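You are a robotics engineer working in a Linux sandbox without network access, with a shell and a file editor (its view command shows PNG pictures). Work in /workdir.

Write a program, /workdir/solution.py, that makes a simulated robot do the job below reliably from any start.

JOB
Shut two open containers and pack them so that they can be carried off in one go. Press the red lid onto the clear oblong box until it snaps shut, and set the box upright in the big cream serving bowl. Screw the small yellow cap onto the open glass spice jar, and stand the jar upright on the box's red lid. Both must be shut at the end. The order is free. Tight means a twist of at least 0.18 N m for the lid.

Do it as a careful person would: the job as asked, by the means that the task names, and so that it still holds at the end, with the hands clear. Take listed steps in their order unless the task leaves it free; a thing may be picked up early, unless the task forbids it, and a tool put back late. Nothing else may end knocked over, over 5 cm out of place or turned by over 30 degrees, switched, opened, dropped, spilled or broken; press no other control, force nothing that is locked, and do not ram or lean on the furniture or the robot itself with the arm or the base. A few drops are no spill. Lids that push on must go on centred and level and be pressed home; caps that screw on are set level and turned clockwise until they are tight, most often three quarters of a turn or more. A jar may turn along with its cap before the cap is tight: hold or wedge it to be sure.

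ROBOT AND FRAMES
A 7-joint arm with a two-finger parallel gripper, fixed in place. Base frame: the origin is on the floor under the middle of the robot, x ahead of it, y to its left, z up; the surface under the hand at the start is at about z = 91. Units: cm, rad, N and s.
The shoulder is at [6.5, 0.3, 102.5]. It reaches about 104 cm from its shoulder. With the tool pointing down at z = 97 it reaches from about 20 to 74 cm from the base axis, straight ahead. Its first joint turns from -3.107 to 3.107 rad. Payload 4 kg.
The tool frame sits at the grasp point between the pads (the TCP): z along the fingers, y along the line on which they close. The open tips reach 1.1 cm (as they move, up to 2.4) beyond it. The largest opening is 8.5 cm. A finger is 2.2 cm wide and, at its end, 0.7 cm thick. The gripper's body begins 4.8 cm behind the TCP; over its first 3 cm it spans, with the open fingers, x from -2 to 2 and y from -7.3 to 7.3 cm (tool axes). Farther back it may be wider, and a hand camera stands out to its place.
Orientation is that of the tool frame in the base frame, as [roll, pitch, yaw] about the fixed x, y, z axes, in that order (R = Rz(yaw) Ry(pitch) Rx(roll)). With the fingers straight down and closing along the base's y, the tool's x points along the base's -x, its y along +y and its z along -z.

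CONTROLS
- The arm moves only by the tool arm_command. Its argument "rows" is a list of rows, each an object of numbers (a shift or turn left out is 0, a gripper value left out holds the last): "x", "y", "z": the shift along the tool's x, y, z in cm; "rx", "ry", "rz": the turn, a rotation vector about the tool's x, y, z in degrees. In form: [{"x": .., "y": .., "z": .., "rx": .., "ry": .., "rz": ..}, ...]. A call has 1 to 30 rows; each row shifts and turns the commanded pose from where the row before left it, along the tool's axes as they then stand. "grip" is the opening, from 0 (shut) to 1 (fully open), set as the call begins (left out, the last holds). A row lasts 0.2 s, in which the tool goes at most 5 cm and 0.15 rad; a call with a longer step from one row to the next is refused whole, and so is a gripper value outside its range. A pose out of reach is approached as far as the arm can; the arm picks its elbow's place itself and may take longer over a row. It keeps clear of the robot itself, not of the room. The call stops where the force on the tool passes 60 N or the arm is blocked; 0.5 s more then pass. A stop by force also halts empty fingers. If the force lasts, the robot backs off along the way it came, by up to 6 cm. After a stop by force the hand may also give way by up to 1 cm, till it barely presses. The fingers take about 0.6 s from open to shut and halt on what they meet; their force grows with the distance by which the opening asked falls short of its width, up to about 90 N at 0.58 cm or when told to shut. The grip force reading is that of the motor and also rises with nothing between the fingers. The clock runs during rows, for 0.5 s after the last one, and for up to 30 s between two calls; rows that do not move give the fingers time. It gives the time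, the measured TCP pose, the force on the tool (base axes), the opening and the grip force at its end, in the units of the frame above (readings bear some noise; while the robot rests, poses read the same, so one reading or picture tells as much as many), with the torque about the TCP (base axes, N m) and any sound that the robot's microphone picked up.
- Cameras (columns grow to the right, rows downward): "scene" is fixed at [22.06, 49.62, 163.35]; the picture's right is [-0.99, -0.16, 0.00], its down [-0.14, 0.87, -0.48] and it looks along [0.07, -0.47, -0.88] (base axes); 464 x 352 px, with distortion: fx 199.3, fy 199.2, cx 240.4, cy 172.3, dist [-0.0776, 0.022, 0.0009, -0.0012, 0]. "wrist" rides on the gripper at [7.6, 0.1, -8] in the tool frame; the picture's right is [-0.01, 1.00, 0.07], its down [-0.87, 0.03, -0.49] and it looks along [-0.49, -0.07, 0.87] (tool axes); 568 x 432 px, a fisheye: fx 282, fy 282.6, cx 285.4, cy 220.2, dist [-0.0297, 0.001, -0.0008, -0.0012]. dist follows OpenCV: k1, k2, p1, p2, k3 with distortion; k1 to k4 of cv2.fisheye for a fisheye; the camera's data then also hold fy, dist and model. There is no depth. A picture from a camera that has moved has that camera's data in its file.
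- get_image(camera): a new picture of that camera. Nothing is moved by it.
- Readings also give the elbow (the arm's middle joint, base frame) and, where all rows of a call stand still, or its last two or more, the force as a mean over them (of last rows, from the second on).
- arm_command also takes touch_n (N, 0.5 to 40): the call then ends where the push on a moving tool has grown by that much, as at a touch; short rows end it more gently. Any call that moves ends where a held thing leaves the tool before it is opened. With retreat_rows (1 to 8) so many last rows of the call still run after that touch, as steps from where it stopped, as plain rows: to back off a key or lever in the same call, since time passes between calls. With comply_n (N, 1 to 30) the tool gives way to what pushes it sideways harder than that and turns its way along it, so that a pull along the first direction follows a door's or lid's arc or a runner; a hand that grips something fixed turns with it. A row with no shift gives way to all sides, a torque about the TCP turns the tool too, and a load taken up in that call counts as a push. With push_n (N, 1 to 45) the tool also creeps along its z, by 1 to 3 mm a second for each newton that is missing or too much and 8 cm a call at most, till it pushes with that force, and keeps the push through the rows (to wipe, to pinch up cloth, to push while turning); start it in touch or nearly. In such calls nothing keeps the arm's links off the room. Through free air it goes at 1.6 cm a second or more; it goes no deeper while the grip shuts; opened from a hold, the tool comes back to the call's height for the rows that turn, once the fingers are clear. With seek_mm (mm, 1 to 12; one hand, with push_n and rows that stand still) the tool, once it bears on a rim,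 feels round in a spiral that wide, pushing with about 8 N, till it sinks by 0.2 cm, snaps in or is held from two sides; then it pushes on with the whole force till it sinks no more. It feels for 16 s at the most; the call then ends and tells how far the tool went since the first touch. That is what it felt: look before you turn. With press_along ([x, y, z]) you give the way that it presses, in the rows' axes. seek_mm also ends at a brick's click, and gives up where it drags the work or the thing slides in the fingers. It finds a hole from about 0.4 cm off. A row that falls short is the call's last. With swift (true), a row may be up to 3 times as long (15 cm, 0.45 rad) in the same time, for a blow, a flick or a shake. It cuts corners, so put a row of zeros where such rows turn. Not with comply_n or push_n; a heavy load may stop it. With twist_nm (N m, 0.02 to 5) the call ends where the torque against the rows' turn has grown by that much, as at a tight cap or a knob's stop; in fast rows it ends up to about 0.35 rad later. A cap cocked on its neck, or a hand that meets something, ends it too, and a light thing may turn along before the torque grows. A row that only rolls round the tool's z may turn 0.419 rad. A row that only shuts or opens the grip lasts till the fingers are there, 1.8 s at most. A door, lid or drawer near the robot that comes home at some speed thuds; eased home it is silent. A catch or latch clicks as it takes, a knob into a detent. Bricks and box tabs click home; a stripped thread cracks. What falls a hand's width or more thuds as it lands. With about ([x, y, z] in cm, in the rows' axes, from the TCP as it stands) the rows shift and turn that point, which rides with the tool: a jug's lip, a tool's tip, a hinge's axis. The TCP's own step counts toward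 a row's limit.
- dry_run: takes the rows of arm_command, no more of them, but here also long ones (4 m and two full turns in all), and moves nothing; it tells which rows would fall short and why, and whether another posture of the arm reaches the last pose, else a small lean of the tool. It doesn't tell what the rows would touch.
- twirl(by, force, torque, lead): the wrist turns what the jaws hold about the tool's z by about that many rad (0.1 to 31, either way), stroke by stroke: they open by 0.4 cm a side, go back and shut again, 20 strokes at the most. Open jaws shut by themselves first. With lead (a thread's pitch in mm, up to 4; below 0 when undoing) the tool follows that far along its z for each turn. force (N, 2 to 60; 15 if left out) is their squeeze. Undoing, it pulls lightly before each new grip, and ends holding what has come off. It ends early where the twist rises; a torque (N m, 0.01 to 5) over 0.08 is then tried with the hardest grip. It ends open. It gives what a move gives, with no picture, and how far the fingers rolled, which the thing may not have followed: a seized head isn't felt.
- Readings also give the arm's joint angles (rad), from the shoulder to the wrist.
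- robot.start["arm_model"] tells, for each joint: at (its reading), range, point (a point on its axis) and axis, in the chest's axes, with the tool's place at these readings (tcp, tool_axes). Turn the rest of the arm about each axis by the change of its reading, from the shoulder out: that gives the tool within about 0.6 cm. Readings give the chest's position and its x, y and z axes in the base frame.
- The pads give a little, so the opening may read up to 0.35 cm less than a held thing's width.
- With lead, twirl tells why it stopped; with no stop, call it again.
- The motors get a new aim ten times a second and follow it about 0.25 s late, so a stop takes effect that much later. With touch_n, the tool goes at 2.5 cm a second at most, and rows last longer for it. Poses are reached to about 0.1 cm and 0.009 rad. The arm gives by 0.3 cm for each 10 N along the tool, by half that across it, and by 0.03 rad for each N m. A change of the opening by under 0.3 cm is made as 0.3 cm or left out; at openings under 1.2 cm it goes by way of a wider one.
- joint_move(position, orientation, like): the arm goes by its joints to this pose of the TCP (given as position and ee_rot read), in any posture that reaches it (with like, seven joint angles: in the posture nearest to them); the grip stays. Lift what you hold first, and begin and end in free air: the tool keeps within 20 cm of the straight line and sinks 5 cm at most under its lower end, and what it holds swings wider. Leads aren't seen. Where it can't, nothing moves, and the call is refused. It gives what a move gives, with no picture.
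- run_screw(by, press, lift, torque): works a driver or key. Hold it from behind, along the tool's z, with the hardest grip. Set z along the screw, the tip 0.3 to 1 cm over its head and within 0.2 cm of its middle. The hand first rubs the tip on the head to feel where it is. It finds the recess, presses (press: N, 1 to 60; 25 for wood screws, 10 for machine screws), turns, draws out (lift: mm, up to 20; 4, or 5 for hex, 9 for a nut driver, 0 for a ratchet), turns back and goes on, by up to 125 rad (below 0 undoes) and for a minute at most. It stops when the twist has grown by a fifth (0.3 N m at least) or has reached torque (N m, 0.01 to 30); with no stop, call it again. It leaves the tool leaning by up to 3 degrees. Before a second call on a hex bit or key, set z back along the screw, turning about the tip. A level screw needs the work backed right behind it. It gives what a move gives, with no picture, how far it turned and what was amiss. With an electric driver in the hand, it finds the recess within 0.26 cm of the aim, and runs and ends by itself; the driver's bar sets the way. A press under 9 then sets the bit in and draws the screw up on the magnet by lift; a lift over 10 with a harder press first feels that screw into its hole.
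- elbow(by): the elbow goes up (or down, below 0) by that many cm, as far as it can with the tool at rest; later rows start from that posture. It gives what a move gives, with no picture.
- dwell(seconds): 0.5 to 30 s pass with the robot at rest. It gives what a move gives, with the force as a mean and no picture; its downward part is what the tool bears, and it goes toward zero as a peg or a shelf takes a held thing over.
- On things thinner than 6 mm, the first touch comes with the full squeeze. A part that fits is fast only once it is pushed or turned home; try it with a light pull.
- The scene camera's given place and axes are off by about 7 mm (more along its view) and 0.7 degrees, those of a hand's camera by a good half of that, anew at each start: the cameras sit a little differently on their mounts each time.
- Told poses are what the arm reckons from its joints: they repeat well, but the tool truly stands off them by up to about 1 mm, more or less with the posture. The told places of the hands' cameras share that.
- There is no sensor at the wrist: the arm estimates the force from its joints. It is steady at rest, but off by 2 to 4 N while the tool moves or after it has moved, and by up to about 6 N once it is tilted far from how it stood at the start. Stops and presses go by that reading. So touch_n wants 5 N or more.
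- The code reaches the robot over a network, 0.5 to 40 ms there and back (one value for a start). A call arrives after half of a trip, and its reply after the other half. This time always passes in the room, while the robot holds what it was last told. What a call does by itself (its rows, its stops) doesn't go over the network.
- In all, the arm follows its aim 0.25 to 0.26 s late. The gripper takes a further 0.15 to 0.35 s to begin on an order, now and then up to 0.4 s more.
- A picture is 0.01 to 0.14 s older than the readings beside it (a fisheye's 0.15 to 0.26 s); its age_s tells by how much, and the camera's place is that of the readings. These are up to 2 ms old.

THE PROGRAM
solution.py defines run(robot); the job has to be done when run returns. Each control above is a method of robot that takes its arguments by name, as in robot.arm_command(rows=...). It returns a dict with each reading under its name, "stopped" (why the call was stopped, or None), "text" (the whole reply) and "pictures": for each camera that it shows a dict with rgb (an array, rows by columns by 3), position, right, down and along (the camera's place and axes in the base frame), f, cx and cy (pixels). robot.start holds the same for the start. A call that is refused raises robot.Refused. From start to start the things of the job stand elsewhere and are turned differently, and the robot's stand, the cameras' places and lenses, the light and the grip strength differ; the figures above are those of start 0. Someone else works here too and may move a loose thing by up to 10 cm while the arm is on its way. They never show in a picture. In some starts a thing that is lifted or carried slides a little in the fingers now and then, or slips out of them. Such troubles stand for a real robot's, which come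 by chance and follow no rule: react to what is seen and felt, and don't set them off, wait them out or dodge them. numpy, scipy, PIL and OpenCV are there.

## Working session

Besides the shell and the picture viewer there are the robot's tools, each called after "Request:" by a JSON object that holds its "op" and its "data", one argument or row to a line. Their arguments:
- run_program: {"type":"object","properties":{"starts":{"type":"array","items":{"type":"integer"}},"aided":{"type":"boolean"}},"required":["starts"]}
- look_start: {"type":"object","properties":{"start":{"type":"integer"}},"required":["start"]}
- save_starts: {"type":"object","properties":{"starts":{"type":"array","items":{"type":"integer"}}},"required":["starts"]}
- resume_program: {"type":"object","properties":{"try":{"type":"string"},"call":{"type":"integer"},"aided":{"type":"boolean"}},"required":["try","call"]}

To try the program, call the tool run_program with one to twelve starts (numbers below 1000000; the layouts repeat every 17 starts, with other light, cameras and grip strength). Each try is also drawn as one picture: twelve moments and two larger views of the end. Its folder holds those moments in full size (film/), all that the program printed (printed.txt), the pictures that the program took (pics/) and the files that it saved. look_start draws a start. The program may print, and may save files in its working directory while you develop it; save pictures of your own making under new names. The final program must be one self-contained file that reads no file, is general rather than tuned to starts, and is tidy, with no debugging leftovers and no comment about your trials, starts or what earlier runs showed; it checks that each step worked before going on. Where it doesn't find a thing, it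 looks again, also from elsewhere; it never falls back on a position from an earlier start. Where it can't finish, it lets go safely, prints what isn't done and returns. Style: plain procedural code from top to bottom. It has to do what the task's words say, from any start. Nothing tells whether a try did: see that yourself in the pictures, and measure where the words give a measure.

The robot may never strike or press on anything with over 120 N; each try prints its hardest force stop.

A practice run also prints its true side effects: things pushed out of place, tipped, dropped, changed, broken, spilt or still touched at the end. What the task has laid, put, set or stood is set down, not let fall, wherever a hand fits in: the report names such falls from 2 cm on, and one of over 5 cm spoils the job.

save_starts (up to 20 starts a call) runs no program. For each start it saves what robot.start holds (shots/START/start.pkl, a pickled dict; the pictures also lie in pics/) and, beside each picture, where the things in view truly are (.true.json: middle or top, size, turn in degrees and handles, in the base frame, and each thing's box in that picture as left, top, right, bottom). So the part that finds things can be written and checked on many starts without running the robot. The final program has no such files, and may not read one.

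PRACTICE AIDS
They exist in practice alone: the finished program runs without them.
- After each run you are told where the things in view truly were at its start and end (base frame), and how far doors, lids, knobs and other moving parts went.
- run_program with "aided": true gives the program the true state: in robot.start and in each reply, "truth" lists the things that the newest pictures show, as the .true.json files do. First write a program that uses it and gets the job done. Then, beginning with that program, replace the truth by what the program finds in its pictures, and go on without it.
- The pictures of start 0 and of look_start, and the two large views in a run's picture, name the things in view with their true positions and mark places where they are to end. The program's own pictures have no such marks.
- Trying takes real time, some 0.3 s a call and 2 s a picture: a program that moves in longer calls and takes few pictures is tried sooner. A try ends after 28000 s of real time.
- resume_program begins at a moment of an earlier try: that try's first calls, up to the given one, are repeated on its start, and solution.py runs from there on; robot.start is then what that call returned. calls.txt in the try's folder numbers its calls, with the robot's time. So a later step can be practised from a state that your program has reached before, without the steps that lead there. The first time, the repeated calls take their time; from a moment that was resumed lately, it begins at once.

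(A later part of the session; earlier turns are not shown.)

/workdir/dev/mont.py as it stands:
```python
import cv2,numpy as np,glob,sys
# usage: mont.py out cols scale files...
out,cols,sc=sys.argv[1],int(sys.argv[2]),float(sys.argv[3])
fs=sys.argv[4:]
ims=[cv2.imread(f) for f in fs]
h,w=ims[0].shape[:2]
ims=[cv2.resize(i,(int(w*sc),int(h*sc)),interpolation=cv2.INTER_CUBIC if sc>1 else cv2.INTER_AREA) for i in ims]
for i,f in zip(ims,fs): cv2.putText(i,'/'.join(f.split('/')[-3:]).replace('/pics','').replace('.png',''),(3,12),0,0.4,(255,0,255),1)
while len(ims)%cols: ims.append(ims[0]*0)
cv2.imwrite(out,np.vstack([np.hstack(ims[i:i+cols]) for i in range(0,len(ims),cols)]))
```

Request:
{"op": "run_program", "data": {
  "starts": [102,103,104,105,106,107,108,109,110],
  "aided": true
}}

```text
start 102: the program ran to its end; ended at 61 s after 39 calls; force stops 0; side effects: none; picture: runs/016_start102/film.png
truly, at the start (base frame, cm): food box middle [70.9, 6.1, 94.0], turned -81.0 degrees; serving bowl top [57.6, -26.8, 91.8], turned 74.0 degrees; cumin jar middle [50.4, 13.0, 96.0], turned -9.0 degrees; lid middle [49.5, 41.2, 92.8], turned -108.0 degrees; lid middle [47.0, -0.4, 91.9], turned -37.0 degrees; serving bowl middle [57.6, -26.8, 96.0], turned 74.0 degrees; salt shaker middle [68.6, 18.7, 95.4], turned -56.0 degrees; pepper mill head middle [64.9, 25.2, 105.3], turned to 0.0 degrees (shut 0.0, open 360.0)
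truly, at the end (base frame, cm): food box middle [70.9, 6.1, 94.0], turned -81.0 degrees; serving bowl top [57.6, -26.8, 91.8], turned 74.0 degrees; cumin jar middle [50.4, 13.0, 96.0], turned -9.0 degrees; lid middle [49.5, 41.2, 92.8], turned -108.0 degrees; serving bowl middle [57.6, -26.8, 96.0], turned 74.0 degrees; lid middle [47.0, -0.4, 91.9], turned -37.0 degrees
truly, parts that move: pepper mill head turns from 0 (shut) to 360 (open) degrees: 0 at the start, 0 to 0 on the way, 0 at the end; kitchen scale tare button slides from 0 (shut) to 2 (open) mm: -0 at the start, -0 to -0 on the way, -0 at the end; citrus press lever turns from 143 (shut) to 0 (open) degrees: -0 at the start, -0 to -0 on the way, -0 at the end

start 103: the program ran to its end; ended at 60 s after 39 calls; force stops 0; side effects: none; picture: runs/016_start103/film.png
truly, at the start (base frame, cm): food box middle [46.9, -0.8, 93.9], turned -48.0 degrees; serving bowl top [48.8, -35.8, 91.6], turned 86.0 degrees; cumin jar middle [72.9, -30.3, 95.8], turned 149.0 degrees; lid middle [48.8, 18.6, 92.7], turned -56.0 degrees; serving bowl middle [48.8, -35.8, 95.8], turned 86.0 degrees; lid middle [45.5, -17.3, 91.7], turned -106.0 degrees
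truly, at the end (base frame, cm): food box middle [46.9, -0.8, 93.9], turned -48.0 degrees; serving bowl top [48.8, -35.8, 91.6], turned 86.0 degrees; cumin jar middle [72.9, -30.3, 95.8], turned 149.0 degrees; lid middle [48.8, 18.6, 92.7], turned -56.0 degrees; serving bowl middle [48.8, -35.8, 95.8], turned 86.0 degrees; lid middle [45.5, -17.3, 91.7], turned -106.0 degrees
truly, parts that move: pepper mill head turns from 0 (shut) to 360 (open) degrees: 0 at the start, 0 to 0 on the way, 0 at the end; citrus press lever turns from 143 (shut) to 0 (open) degrees: -0 at the start, -0 to -0 on the way, -0 at the end

start 104: the program ran to its end; ended at 61 s after 39 calls; force stops 0; side effects: none; picture: runs/016_start104/film.png
truly, at the start (base frame, cm): food box middle [53.2, 7.3, 94.3], turned -89.0 degrees; serving bowl top [53.5, -27.3, 92.1], turned -95.0 degrees; cumin jar middle [66.1, -6.3, 96.3], turned -65.0 degrees; lid middle [48.4, 34.8, 93.1], turned -120.0 degrees; lid middle [42.2, -2.1, 92.2], turned -57.0 degrees; serving bowl middle [53.5, -27.3, 96.3], turned -95.0 degrees
truly, at the end (base frame, cm): food box middle [53.2, 7.3, 94.3], turned -89.0 degrees; serving bowl top [53.5, -27.3, 92.1], turned -95.0 degrees; cumin jar middle [66.1, -6.3, 96.3], turned -65.0 degrees; lid middle [48.4, 34.8, 93.1], turned -120.0 degrees; serving bowl middle [53.5, -27.3, 96.3], turned -95.0 degrees; lid middle [42.2, -2.1, 92.2], turned -57.0 degrees
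truly, parts that move: pepper mill head turns from 0 (shut) to 360 (open) degrees: 0 at the start, 0 to 0 on the way, 0 at the end; citrus press lever turns from 143 (shut) to 0 (open) degrees: -0 at the start, -0 to -0 on the way, -0 at the end

start 105: the program ran to its end; ended at 60 s after 39 calls; force stops 0; side effects: none; picture: runs/016_start105/film.png
truly, at the start (base frame, cm): food box middle [49.3, 12.6, 94.7], turned 85.0 degrees; serving bowl top [54.2, -21.2, 92.5], turned 88.0 degrees; cumin jar middle [70.7, 9.2, 96.7], turned 56.0 degrees; lid middle [49.5, 34.3, 93.5], turned -120.0 degrees; pepper mill head middle [64.7, 22.6, 106.0], turned to 0.0 degrees (shut 0.0, open 360.0); lid middle [49.8, -3.1, 92.6], turned -42.0 degrees; pepper mill middle [64.7, 22.6, 97.6], turned -32.0 degrees; salt shaker middle [72.7, 17.5, 96.1], turned -38.0 degrees
truly, at the end (base frame, cm): food box middle [49.3, 12.6, 94.7], turned 85.0 degrees; serving bowl top [54.2, -21.2, 92.5], turned 88.0 degrees; cumin jar middle [70.7, 9.2, 96.7], turned 56.0 degrees; lid middle [49.5, 34.3, 93.5], turned -120.0 degrees; serving bowl middle [54.2, -21.2, 96.7], turned 88.0 degrees; lid middle [49.8, -3.1, 92.6], turned -42.0 degrees
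truly, parts that move: pepper mill head turns from 0 (shut) to 360 (open) degrees: 0 at the start, 0 to 0 on the way, 0 at the end; kitchen scale tare button slides from 0 (shut) to 2 (open) mm: -0 at the start, -0 to -0 on the way, -0 at the end; citrus press lever turns from 143 (shut) to 0 (open) degrees: -0 at the start, -0 to -0 on the way, -0 at the end

start 106: the program ran to its end; ended at 64 s after 39 calls; force stops 0; side effects: none; picture: runs/016_start106/film.png
truly, at the start (base frame, cm): food box middle [60.2, -2.5, 93.8], turned 91.0 degrees; serving bowl top [47.6, -40.4, 91.6], turned 175.0 degrees; cumin jar middle [70.2, -5.9, 95.8], turned 1.0 degrees; lid middle [42.8, 30.0, 92.6], turned -102.0 degrees; pepper mill head middle [66.2, 19.3, 105.1], turned to 0.0 degrees (shut 0.0, open 360.0); pepper mill middle [66.2, 19.3, 96.7], turned -122.0 degrees; salt shaker middle [72.0, 10.1, 95.2], turned -100.0 degrees; lid middle [50.8, -14.2, 91.7], turned -104.0 degrees; potato masher middle [70.3, 37.6, 93.8], turned 114.0 degrees
truly, at the end (base frame, cm): food box middle [60.2, -2.5, 93.8], turned 91.0 degrees; serving bowl top [47.6, -40.4, 91.6], turned 175.0 degrees; cumin jar middle [70.2, -5.9, 95.8], turned 1.0 degrees; lid middle [42.8, 30.0, 92.6], turned -102.0 degrees; serving bowl middle [47.6, -40.4, 95.8], turned 175.0 degrees; lid middle [50.8, -14.2, 91.7], turned -104.0 degrees
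truly, parts that move: pepper mill head turns from 0 (shut) to 360 (open) degrees: 0 at the start, 0 to 0 on the way, 0 at the end; citrus press lever turns from 143 (shut) to 0 (open) degrees: -0 at the start, -0 to -0 on the way, -0 at the end

start 107: the program ran to its end; ended at 57 s after 39 calls; force stops 0; side effects: none; picture: runs/016_start107/film.png
truly, at the start (base frame, cm): food box middle [54.8, 5.7, 94.8], turned -145.0 degrees; serving bowl top [50.1, -36.1, 92.6], turned 98.0 degrees; cumin jar middle [64.6, -15.3, 96.8], turned 79.0 degrees; lid middle [51.0, 25.7, 93.6], turned -66.0 degrees; serving bowl middle [50.1, -36.1, 96.8], turned 98.0 degrees; lid middle [53.9, -9.4, 92.7], turned -78.0 degrees
truly, at the end (base frame, cm): food box middle [54.8, 5.7, 94.8], turned -145.0 degrees; serving bowl top [50.1, -36.1, 92.6], turned 98.0 degrees; cumin jar middle [64.6, -15.3, 96.8], turned 79.0 degrees; lid middle [51.0, 25.7, 93.6], turned -66.0 degrees; serving bowl middle [50.1, -36.1, 96.8], turned 98.0 degrees; lid middle [53.9, -9.4, 92.7], turned -78.0 degrees
truly, parts that move: pepper mill head turns from 0 (shut) to 360 (open) degrees: 0 at the start, 0 to 0 on the way, 0 at the end; kitchen scale tare button slides from 0 (shut) to 2 (open) mm: -0 at the start, -0 to -0 on the way, -0 at the end; citrus press lever turns from 143 (shut) to 0 (open) degrees: -0 at the start, -0 to -0 on the way, -0 at the end

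start 108: the program ran to its end; ended at 60 s after 39 calls; force stops 0; side effects: none; picture: runs/016_start108/film.png
truly, at the start (base frame, cm): food box middle [60.1, -0.6, 93.2], turned 87.0 degrees; serving bowl top [55.8, -30.0, 91.0], turned -6.0 degrees; cumin jar middle [47.3, 7.7, 95.2], turned 43.0 degrees; lid middle [59.5, 26.0, 92.0], turned -55.0 degrees; lid middle [48.4, -12.1, 91.1], turned -80.0 degrees; serving bowl middle [55.8, -30.0, 95.2], turned -6.0 degrees
truly, at the end (base frame, cm): food box middle [60.1, -0.6, 93.2], turned 87.0 degrees; serving bowl top [55.8, -30.0, 91.0], turned -6.0 degrees; cumin jar middle [47.3, 7.7, 95.2], turned 43.0 degrees; lid middle [59.5, 26.0, 92.0], turned -55.0 degrees; serving bowl middle [55.8, -30.0, 95.2], turned -6.0 degrees; lid middle [48.4, -12.1, 91.1], turned -80.0 degrees
truly, parts that move: pepper mill head turns from 0 (shut) to 360 (open) degrees: 0 at the start, 0 to 0 on the way, 0 at the end; citrus press lever turns from 143 (shut) to 0 (open) degrees: -0 at the start, -0 to -0 on the way, -0 at the end

start 109: the program ran to its end; ended at 60 s after 39 calls; force stops 0; side effects: none; picture: runs/016_start109/film.png
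truly, at the start (base frame, cm): food box middle [44.4, 3.2, 93.2], turned 88.0 degrees; serving bowl top [47.3, -36.0, 91.0], turned 167.0 degrees; cumin jar middle [77.8, -8.2, 95.2], turned 39.0 degrees; lid middle [46.7, 23.1, 92.0], turned -78.0 degrees; pepper mill head middle [66.5, 19.1, 104.5], turned to 0.0 degrees (shut 0.0, open 360.0); lid middle [44.8, -13.4, 91.1], turned -125.0 degrees; salt shaker middle [66.9, 6.3, 94.6], turned -140.0 degrees; pepper mill middle [66.5, 19.1, 96.1], turned -97.0 degrees
truly, at the end (base frame, cm): food box middle [44.4, 3.2, 93.2], turned 88.0 degrees; serving bowl top [47.3, -36.0, 91.0], turned 167.0 degrees; cumin jar middle [77.8, -8.2, 95.2], turned 39.0 degrees; lid middle [46.7, 23.1, 92.0], turned -78.0 degrees; serving bowl middle [47.3, -36.0, 95.2], turned 167.0 degrees; lid middle [44.8, -13.4, 91.1], turned -125.0 degrees
truly, parts that move: pepper mill head turns from 0 (shut) to 360 (open) degrees: 0 at the start, 0 to 0 on the way, 0 at the end; citrus press lever turns from 143 (shut) to 0 (open) degrees: -0 at the start, -0 to -0 on the way, -0 at the end

start 110: the program ran to its end; ended at 60 s after 39 calls; force stops 0; side effects: none; picture: runs/016_start110/film.png
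truly, at the start (base frame, cm): food box middle [54.9, 5.1, 94.7], turned 122.0 degrees; serving bowl top [53.9, -28.8, 92.4], turned -19.0 degrees; cumin jar middle [72.9, -4.1, 96.6], turned -131.0 degrees; lid middle [55.3, 24.8, 93.5], turned -90.0 degrees; serving bowl middle [53.9, -28.8, 96.6], turned -19.0 degrees; lid middle [46.5, -6.2, 92.5], turned -113.0 degrees
truly, at the end (base frame, cm): food box middle [54.9, 5.1, 94.7], turned 122.0 degrees; serving bowl top [53.9, -28.8, 92.4], turned -19.0 degrees; cumin jar middle [72.9, -4.1, 96.6], turned -131.0 degrees; lid middle [55.3, 24.8, 93.5], turned -90.0 degrees; serving bowl middle [53.9, -28.8, 96.6], turned -19.0 degrees; lid middle [46.5, -6.2, 92.5], turned -113.0 degrees
truly, parts that move: pepper mill head turns from 0 (shut) to 360 (open) degrees: 0 at the start, 0 to 0 on the way, 0 at the end; citrus press lever turns from 143 (shut) to 0 (open) degrees: -0 at the start, -0 to -0 on the way, -0 at the end
```

Request:
{"op": "run_program", "data": {
  "starts": [111,112,113,114,115,116,117,118],
  "aided": true
}}

```text
start 111: the program ran to its end; ended at 59 s after 39 calls; force stops 0; side effects: none; picture: runs/017_start111/film.png
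truly, at the start (base frame, cm): food box middle [46.9, 2.5, 93.8], turned -9.0 degrees; serving bowl top [47.3, -48.8, 91.6], turned 81.0 degrees; cumin jar middle [60.3, -8.0, 95.8], turned -126.0 degrees; lid middle [48.0, 18.8, 92.6], turned -92.0 degrees; pepper mill head middle [67.2, 9.1, 105.1], turned to 0.0 degrees (shut 0.0, open 360.0); pepper mill middle [67.2, 9.1, 96.7], turned -135.0 degrees; potato masher middle [75.0, 21.8, 93.8], turned 95.0 degrees; salt shaker middle [75.3, 3.6, 95.2], turned -58.0 degrees
truly, at the end (base frame, cm): food box middle [46.9, 2.5, 93.8], turned -9.0 degrees; serving bowl top [47.3, -48.8, 91.6], turned 81.0 degrees; cumin jar middle [60.3, -8.0, 95.8], turned -126.0 degrees; lid middle [48.0, 18.8, 92.6], turned -92.0 degrees; lid middle [49.2, -19.8, 91.7], turned -122.0 degrees; serving bowl middle [47.3, -48.8, 95.8], turned 81.0 degrees
truly, parts that move: pepper mill head turns from 0 (shut) to 360 (open) degrees: 0 at the start, 0 to 0 on the way, 0 at the end; citrus press lever turns from 143 (shut) to 0 (open) degrees: -0 at the start, -0 to -0 on the way, -0 at the end

start 112: the program ran to its end; ended at 59 s after 39 calls; force stops 0; side effects: none; picture: runs/017_start112/film.png
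truly, at the start (base frame, cm): food box middle [64.8, -10.9, 93.6], turned 175.0 degrees; cumin jar middle [50.2, -4.4, 95.6], turned 64.0 degrees; lid middle [53.7, 17.7, 92.4], turned -64.0 degrees; lid middle [48.6, -18.3, 91.5], turned -56.0 degrees; serving bowl middle [58.4, -37.2, 95.6], turned -97.0 degrees; pepper mill head middle [65.3, 7.3, 104.9], turned to 0.0 degrees (shut 0.0, open 360.0); pepper mill middle [65.3, 7.3, 96.6], turned -73.0 degrees
truly, at the end (base frame, cm): food box middle [64.8, -10.9, 93.6], turned 175.0 degrees; serving bowl top [58.4, -37.2, 91.4], turned -97.0 degrees; cumin jar middle [50.2, -4.4, 95.6], turned 64.0 degrees; lid middle [53.7, 17.7, 92.4], turned -64.0 degrees; lid middle [48.6, -18.3, 91.5], turned -56.0 degrees; serving bowl middle [58.4, -37.2, 95.6], turned -97.0 degrees
truly, parts that move: pepper mill head turns from 0 (shut) to 360 (open) degrees: 0 at the start, 0 to 0 on the way, 0 at the end; citrus press lever turns from 143 (shut) to 0 (open) degrees: -0 at the start, -0 to -0 on the way, -0 at the end

start 113: the program ran to its end; ended at 62 s after 39 calls; force stops 0; side effects: none; picture: runs/017_start113/film.png
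truly, at the start (base frame, cm): food box middle [53.8, 12.4, 93.2], turned 17.0 degrees; serving bowl top [60.0, -31.8, 91.0], turned -79.0 degrees; cumin jar middle [78.0, -8.5, 95.2], turned -99.0 degrees; lid middle [57.8, 32.8, 92.0], turned -88.0 degrees; pepper mill head middle [68.4, 18.9, 104.5], turned to 0.0 degrees (shut 0.0, open 360.0); lid middle [55.6, -5.8, 91.1], turned -128.0 degrees; pepper mill middle [68.4, 18.9, 96.1], turned -42.0 degrees
truly, at the end (base frame, cm): food box middle [53.8, 12.4, 93.2], turned 17.0 degrees; serving bowl top [60.0, -31.8, 91.0], turned -79.0 degrees; cumin jar middle [78.0, -8.5, 95.2], turned -99.0 degrees; lid middle [57.8, 32.8, 92.0], turned -88.0 degrees; serving bowl middle [60.0, -31.8, 95.2], turned -79.0 degrees
truly, parts that move: pepper mill head turns from 0 (shut) to 360 (open) degrees: 0 at the start, 0 to 0 on the way, 0 at the end; citrus press lever turns from 143 (shut) to 0 (open) degrees: -0 at the start, -0 to -0 on the way, -0 at the end

start 114: the program ran to its end; ended at 59 s after 39 calls; force stops 0; side effects: none; picture: runs/017_start114/film.png
truly, at the start (base frame, cm): food box middle [55.0, 0.2, 93.8], turned 23.0 degrees; serving bowl top [51.0, -44.5, 91.6], turned -107.0 degrees; cumin jar middle [72.7, -15.8, 95.8], turned 95.0 degrees; lid middle [61.4, 20.5, 92.6], turned -120.0 degrees; lid middle [50.5, -13.4, 91.7], turned -125.0 degrees; pepper mill head middle [72.6, 9.1, 105.1], turned to 0.0 degrees (shut 0.0, open 360.0); pepper mill middle [72.6, 9.1, 96.7], turned -124.0 degrees
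truly, at the end (base frame, cm): food box middle [55.0, 0.2, 93.8], turned 23.0 degrees; serving bowl top [51.0, -44.5, 91.6], turned -107.0 degrees; cumin jar middle [72.7, -15.8, 95.8], turned 95.0 degrees; lid middle [61.4, 20.5, 92.6], turned -120.0 degrees; serving bowl middle [51.0, -44.5, 95.8], turned -107.0 degrees; lid middle [50.5, -13.4, 91.7], turned -125.0 degrees
truly, parts that move: pepper mill head turns from 0 (shut) to 360 (open) degrees: 0 at the start, 0 to 0 on the way, 0 at the end; citrus press lever turns from 143 (shut) to 0 (open) degrees: -0 at the start, -0 to -0 on the way, -0 at the end

start 115: the program ran to its end; ended at 58 s after 39 calls; force stops 0; side effects: none; picture: runs/017_start115/film.png
truly, at the start (base frame, cm): food box middle [63.1, 1.2, 93.0], turned -13.0 degrees; serving bowl top [54.7, -30.8, 90.8], turned -1.0 degrees; cumin jar middle [49.7, -0.8, 95.0], turned -105.0 degrees; lid middle [61.8, 21.9, 91.9], turned -68.0 degrees; lid middle [58.4, -13.6, 90.9], turned -129.0 degrees
truly, at the end (base frame, cm): food box middle [63.1, 1.2, 93.0], turned -13.0 degrees; serving bowl top [54.7, -30.8, 90.8], turned -1.0 degrees; cumin jar middle [49.7, -0.8, 95.0], turned -105.0 degrees; lid middle [61.8, 21.9, 91.9], turned -68.0 degrees; serving bowl middle [54.7, -30.8, 95.0], turned -1.0 degrees
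truly, parts that move: pepper mill head turns from 0 (shut) to 360 (open) degrees: 0 at the start, 0 to 0 on the way, 0 at the end; citrus press lever turns from 143 (shut) to 0 (open) degrees: -0 at the start, -0 to -0 on the way, -0 at the end

start 116: the program ran to its end; ended at 59 s after 39 calls; force stops 0; side effects: none; picture: runs/017_start116/film.png
truly, at the start (base frame, cm): food box middle [49.2, 3.4, 94.4], turned 76.0 degrees; cumin jar middle [67.2, -20.8, 96.3], turned -180.0 degrees; lid middle [56.2, 22.1, 93.2], turned -142.0 degrees; serving bowl middle [48.8, -48.8, 96.3], turned -131.0 degrees; lid middle [52.6, -13.9, 92.2], turned -116.0 degrees
truly, at the end (base frame, cm): food box middle [49.2, 3.4, 94.4], turned 76.0 degrees; serving bowl top [48.8, -48.8, 92.1], turned -131.0 degrees; cumin jar middle [67.2, -20.8, 96.3], turned -180.0 degrees; lid middle [56.2, 22.1, 93.2], turned -142.0 degrees; serving bowl middle [48.8, -48.8, 96.3], turned -131.0 degrees; lid middle [52.6, -13.9, 92.2], turned -116.0 degrees
truly, parts that move: pepper mill head turns from 0 (shut) to 360 (open) degrees: 0 at the start, 0 to 0 on the way, 0 at the end; citrus press lever turns from 143 (shut) to 0 (open) degrees: -0 at the start, -0 to -0 on the way, -0 at the end

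start 117: the program ran to its end; ended at 59 s after 39 calls; force stops 0; side effects: none; picture: runs/017_start117/film.png
truly, at the start (base frame, cm): food box middle [51.1, 8.9, 93.9], turned -161.0 degrees; serving bowl top [53.2, -31.2, 91.7], turned 71.0 degrees; cumin jar middle [79.6, -5.7, 95.9], turned 114.0 degrees; lid middle [49.9, 34.0, 92.7], turned -47.0 degrees; pepper mill head middle [64.8, 20.5, 105.2], turned to 0.0 degrees (shut 0.0, open 360.0); pepper mill middle [64.8, 20.5, 96.8], turned -122.0 degrees
truly, at the end (base frame, cm): food box middle [51.1, 8.9, 93.9], turned -161.0 degrees; serving bowl top [53.2, -31.2, 91.7], turned 71.0 degrees; cumin jar middle [79.6, -5.7, 95.9], turned 114.0 degrees; lid middle [49.9, 34.0, 92.7], turned -47.0 degrees; serving bowl middle [53.2, -31.2, 95.9], turned 71.0 degrees; lid middle [50.5, -12.6, 91.8], turned -116.0 degrees
truly, parts that move: pepper mill head turns from 0 (shut) to 360 (open) degrees: 0 at the start, 0 to 0 on the way, 0 at the end; citrus press lever turns from 143 (shut) to 0 (open) degrees: -0 at the start, -0 to -0 on the way, -0 at the end

start 118: the program ran to its end; ended at 59 s after 39 calls; force stops 0; side effects: none; picture: runs/017_start118/film.png
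truly, at the start (base frame, cm): food box middle [72.0, 3.9, 93.9], turned 149.0 degrees; serving bowl top [50.4, -24.5, 91.7], turned -77.0 degrees; cumin jar middle [71.7, -23.2, 95.9], turned -83.0 degrees; lid middle [52.9, 27.9, 92.8], turned -42.0 degrees; serving bowl middle [50.4, -24.5, 95.9], turned -77.0 degrees; lid middle [47.6, -1.4, 91.8], turned -97.0 degrees
truly, at the end (base frame, cm): food box middle [72.0, 3.9, 93.9], turned 149.0 degrees; serving bowl top [50.4, -24.5, 91.7], turned -77.0 degrees; cumin jar middle [71.7, -23.2, 95.9], turned -83.0 degrees; lid middle [52.9, 27.9, 92.8], turned -42.0 degrees; serving bowl middle [50.4, -24.5, 95.9], turned -77.0 degrees; lid middle [47.6, -1.4, 91.8], turned -97.0 degrees
truly, parts that move: pepper mill head turns from 0 (shut) to 360 (open) degrees: 0 at the start, 0 to 0 on the way, 0 at the end; kitchen scale tare button slides from 0 (shut) to 2 (open) mm: -0 at the start, -0 to -0 on the way, -0 at the end; citrus press lever turns from 143 (shut) to 0 (open) degrees: -0 at the start, -0 to -0 on the way, -0 at the end
```

```bash
cd /workdir; python3 dev/mont.py pics/a.png 4 0.8 $(ls runs/016_start105/pics/*wrist.png | sed -n '2p;3p;5p;6p;7p;9p;10p;12p;14p;15p;16p;18p')
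```

```text
(no output)
```

View /workdir/pics/a.png

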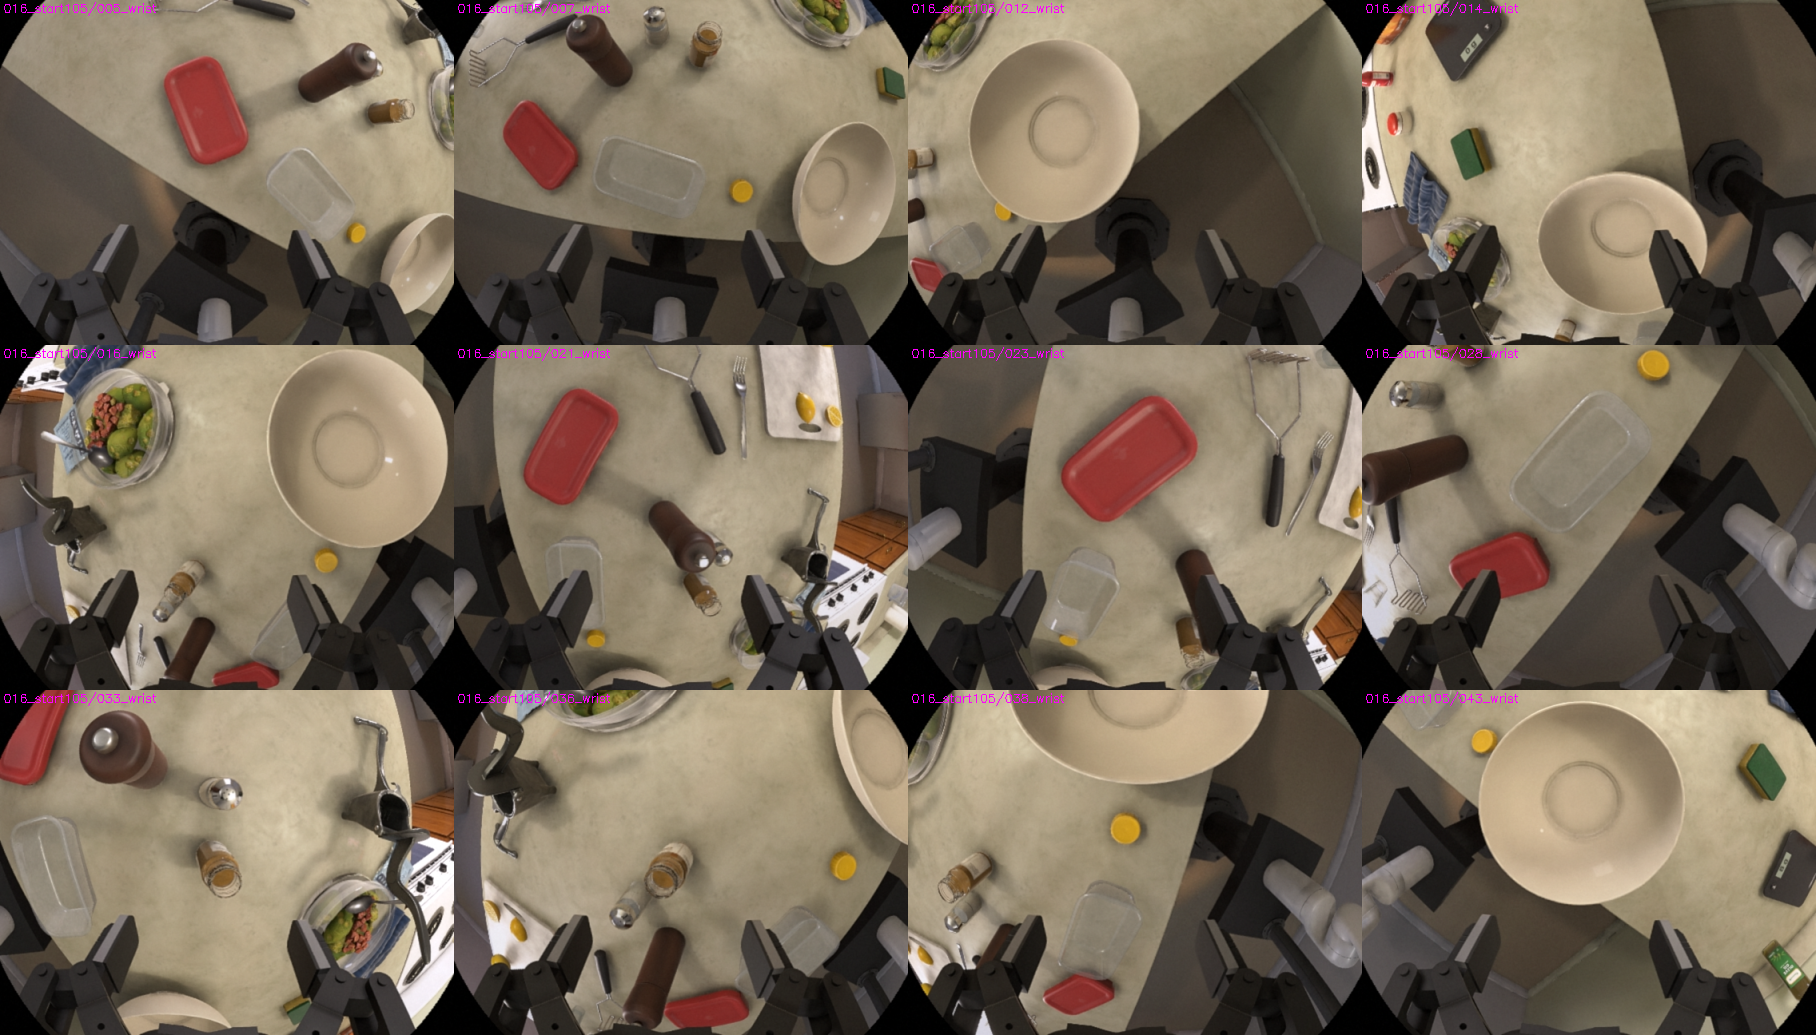

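```bash
cd /workdir; cat > dev/data.py <<'EOF'
import numpy as np, cv2, glob, pickle
np.set_printoptions(precision=2, suppress=True, linewidth=200)
def sets(pat='/workdir/runs/01[67]_*'):
    for d in sorted(glob.glob(pat)):
        yield int(d.split('start')[-1]), pickle.load(open(d + '/views.pkl', 'rb'))
def proj(pic, P):
    q = (np.asarray(P, float) - pic['position']) @ np.array([pic['right'], pic['down'], pic['along']]).T
    r = np.hypot(q[..., 0], q[..., 1]) + 1e-9; t = np.arctan2(r, q[..., 2]); k = pic['dist']
    s = t * (1 + k[0] * t**2 + k[1] * t**4 + k[2] * t**6 + k[3] * t**8) / r
    return np.stack([pic['cx'] + pic['f'] * s * q[..., 0], pic['cy'] + pic['fy'] * s * q[..., 1]], -1)
def tile(ims, cols, out='/workdir/pics/a.png'):
    ims = list(ims)
    while len(ims) % cols: ims.append(ims[0] * 0)
    cv2.imwrite(out, np.vstack([np.hstack(ims[i:i+cols]) for i in range(0, len(ims), cols)])[..., ::-1])
EOF
cat > /tmp/a.py <<'EOF'
import sys; sys.path.insert(0,'/workdir/dev')
from data import *
ims=[]
for s,L in sets():
    T=L[-1]['truth']; tz=T['food box']['foot_top_z'][0]
    def col(tag,P):
        v=[l for l in L if l['tag']==tag][0]; u=proj(v['pic'],P).round().astype(int)
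        c=np.median(v['pic']['rgb'][u[1]-2:u[1]+3,u[0]-2:u[0]+3].reshape(-1,3),0)+8
        return '%3d %5.2f %5.2f |'%(c[1]-8,np.log(c[0]/c[1]),np.log(c[1]/c[2]))
    c=lambda n,z: np.r_[T[n]['centre'][:2],tz+z]
    print(s,col('lid',c('lid',2.3)),col('cap',c('cap',1.8)),col('cumin jar',c('cumin jar',6.3)),col('cap',c('cap',0)+[4,0,0]),col('food box',c('food box',0)),col('serving bowl',c('serving bowl',1)), T['salt shaker']['centre'][:2], T['pepper mill']['centre'][:2])
    v=[l for l in L if l['tag']=='food box'][0]; a=np.radians(T['food box']['yaw'])
    U,V=np.meshgrid(np.arange(-10,10,1/16),np.arange(-6.5,6.5,1/16))
    P=c('food box',6)+U[...,None]*[np.cos(a),np.sin(a),0]+V[...,None]*[-np.sin(a),np.cos(a),0]
    uv=proj(v['pic'],P).astype(np.float32); im=cv2.remap(v['pic']['rgb'],uv,None,cv2.INTER_CUBIC)
    v=[l for l in L if l['tag']=='cumin jar'][0]; u=proj(v['pic'],c('cumin jar',6)).astype(int)
    ims.append(np.hstack([im,cv2.resize(v['pic']['rgb'][u[1]-52:u[1]+52,u[0]-36:u[0]+36],None,fx=2,fy=2,interpolation=cv2.INTER_CUBIC)]))
tile(ims[:16],4)
EOF
python3 /tmp/a.py
```

```text
102  54  0.86  0.16 | 168  0.18  1.34 | 109  0.22  0.59 | 185  0.04  0.05 | 173  0.02  0.02 | 197  0.02  0.16 | [68.6, 18.7] [64.9, 25.2]
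103  73  0.88  0.33 | 168  0.26  1.36 | 111  0.22  0.42 | 189  0.07  0.26 | 189  0.05  0.18 | 214  0.08  0.26 | [64.8, 4.8] [74.0, 10.7]
104  56  0.98  0.17 | 136  0.34  1.36 |  81  0.36  0.46 | 128  0.20  0.21 | 123  0.16  0.17 | 199  0.18  0.21 | [67.3, 11.7] [61.0, 18.7]
105  57  0.88  0.10 | 154  0.27  1.40 |  88  0.15  0.23 | 148  0.09  0.21 | 130  0.06  0.13 | 175  0.12  0.19 | [72.7, 17.5] [64.7, 22.6]
106  73  0.92  0.17 | 167  0.32  1.14 |  90  0.29  0.27 | 156  0.17  0.17 | 167  0.13  0.13 | 219  0.14  0.25 | [72.0, 10.1] [66.2, 19.3]
107  74  0.86  0.23 | 197  0.18  1.54 | 110  0.11  0.19 | 188  0.05  0.15 | 173  0.04  0.07 | 214  0.08  0.13 | [70.7, 5.0] [71.4, 13.7]
108  97  0.69  0.25 | 204  0.11  1.09 |  98  0.12  0.36 | 173  0.08  0.12 | 190  0.05  0.10 | 255  0.00  0.08 | [76.1, 6.9] [79.9, 16.2]
109  81  0.81  0.18 | 187  0.24  1.20 | 107  0.18  0.31 | 170  0.21  0.12 | 165  0.15  0.10 | 215  0.13  0.21 | [66.9, 6.3] [66.5, 19.1]
110  71  0.93 -0.06 | 213  0.17  0.96 | 114  0.21  0.22 | 224  0.13  0.13 | 217  0.09  0.06 | 254  0.00  0.12 | [80.3, 8.8] [71.7, 18.4]
111  58  0.84 -0.02 | 168  0.33  1.03 |  74  0.24  0.30 | 170  0.15  0.09 | 148  0.10  0.07 | 194  0.12  0.18 | [75.3, 3.6] [67.2, 9.1]
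112  64  0.91 -0.08 | 184  0.31  1.47 |  80  0.31  0.29 | 224  0.11  0.08 | 227  0.09  0.06 | 250  0.02  0.15 | [73.4, -0.5] [65.3, 7.3]
113  73  0.82 -0.12 | 194  0.22  1.38 | 116  0.29  0.59 | 180  0.09  0.05 | 156  0.07  0.04 | 232  0.07  0.14 | [79.5, 11.2] [68.4, 18.9]
114  80  0.77  0.03 | 211  0.17  1.18 | 132  0.14  0.42 | 181  0.07  0.19 | 150  0.04  0.15 | 255 -0.00  0.19 | [82.5, 1.9] [72.6, 9.1]
115  73  0.78  0.15 | 194  0.24  1.15 | 110  0.27  0.44 | 218  0.12  0.18 | 205  0.07  0.17 | 253  0.01  0.28 | [77.0, -2.1] [78.4, 11.2]
116  89  0.72  0.18 | 231  0.09  0.90 | 142  0.15  0.46 | 254  0.00  0.13 | 233  0.08  0.10 | 254  0.00  0.13 | [69.2, -2.0] [65.9, 8.3]
117  42  0.90 -0.08 | 134  0.19  0.97 |  88  0.10  0.13 | 152  0.09  0.04 | 138  0.06  0.03 | 156  0.08  0.16 | [68.6, 10.9] [64.8, 20.5]
118  68  0.82  0.07 | 170  0.26  1.19 | 104  0.19  0.28 | 163  0.12  0.12 | 191  0.08  0.09 | 208  0.09  0.21 | [78.2, 15.8] [66.5, 22.5]
```

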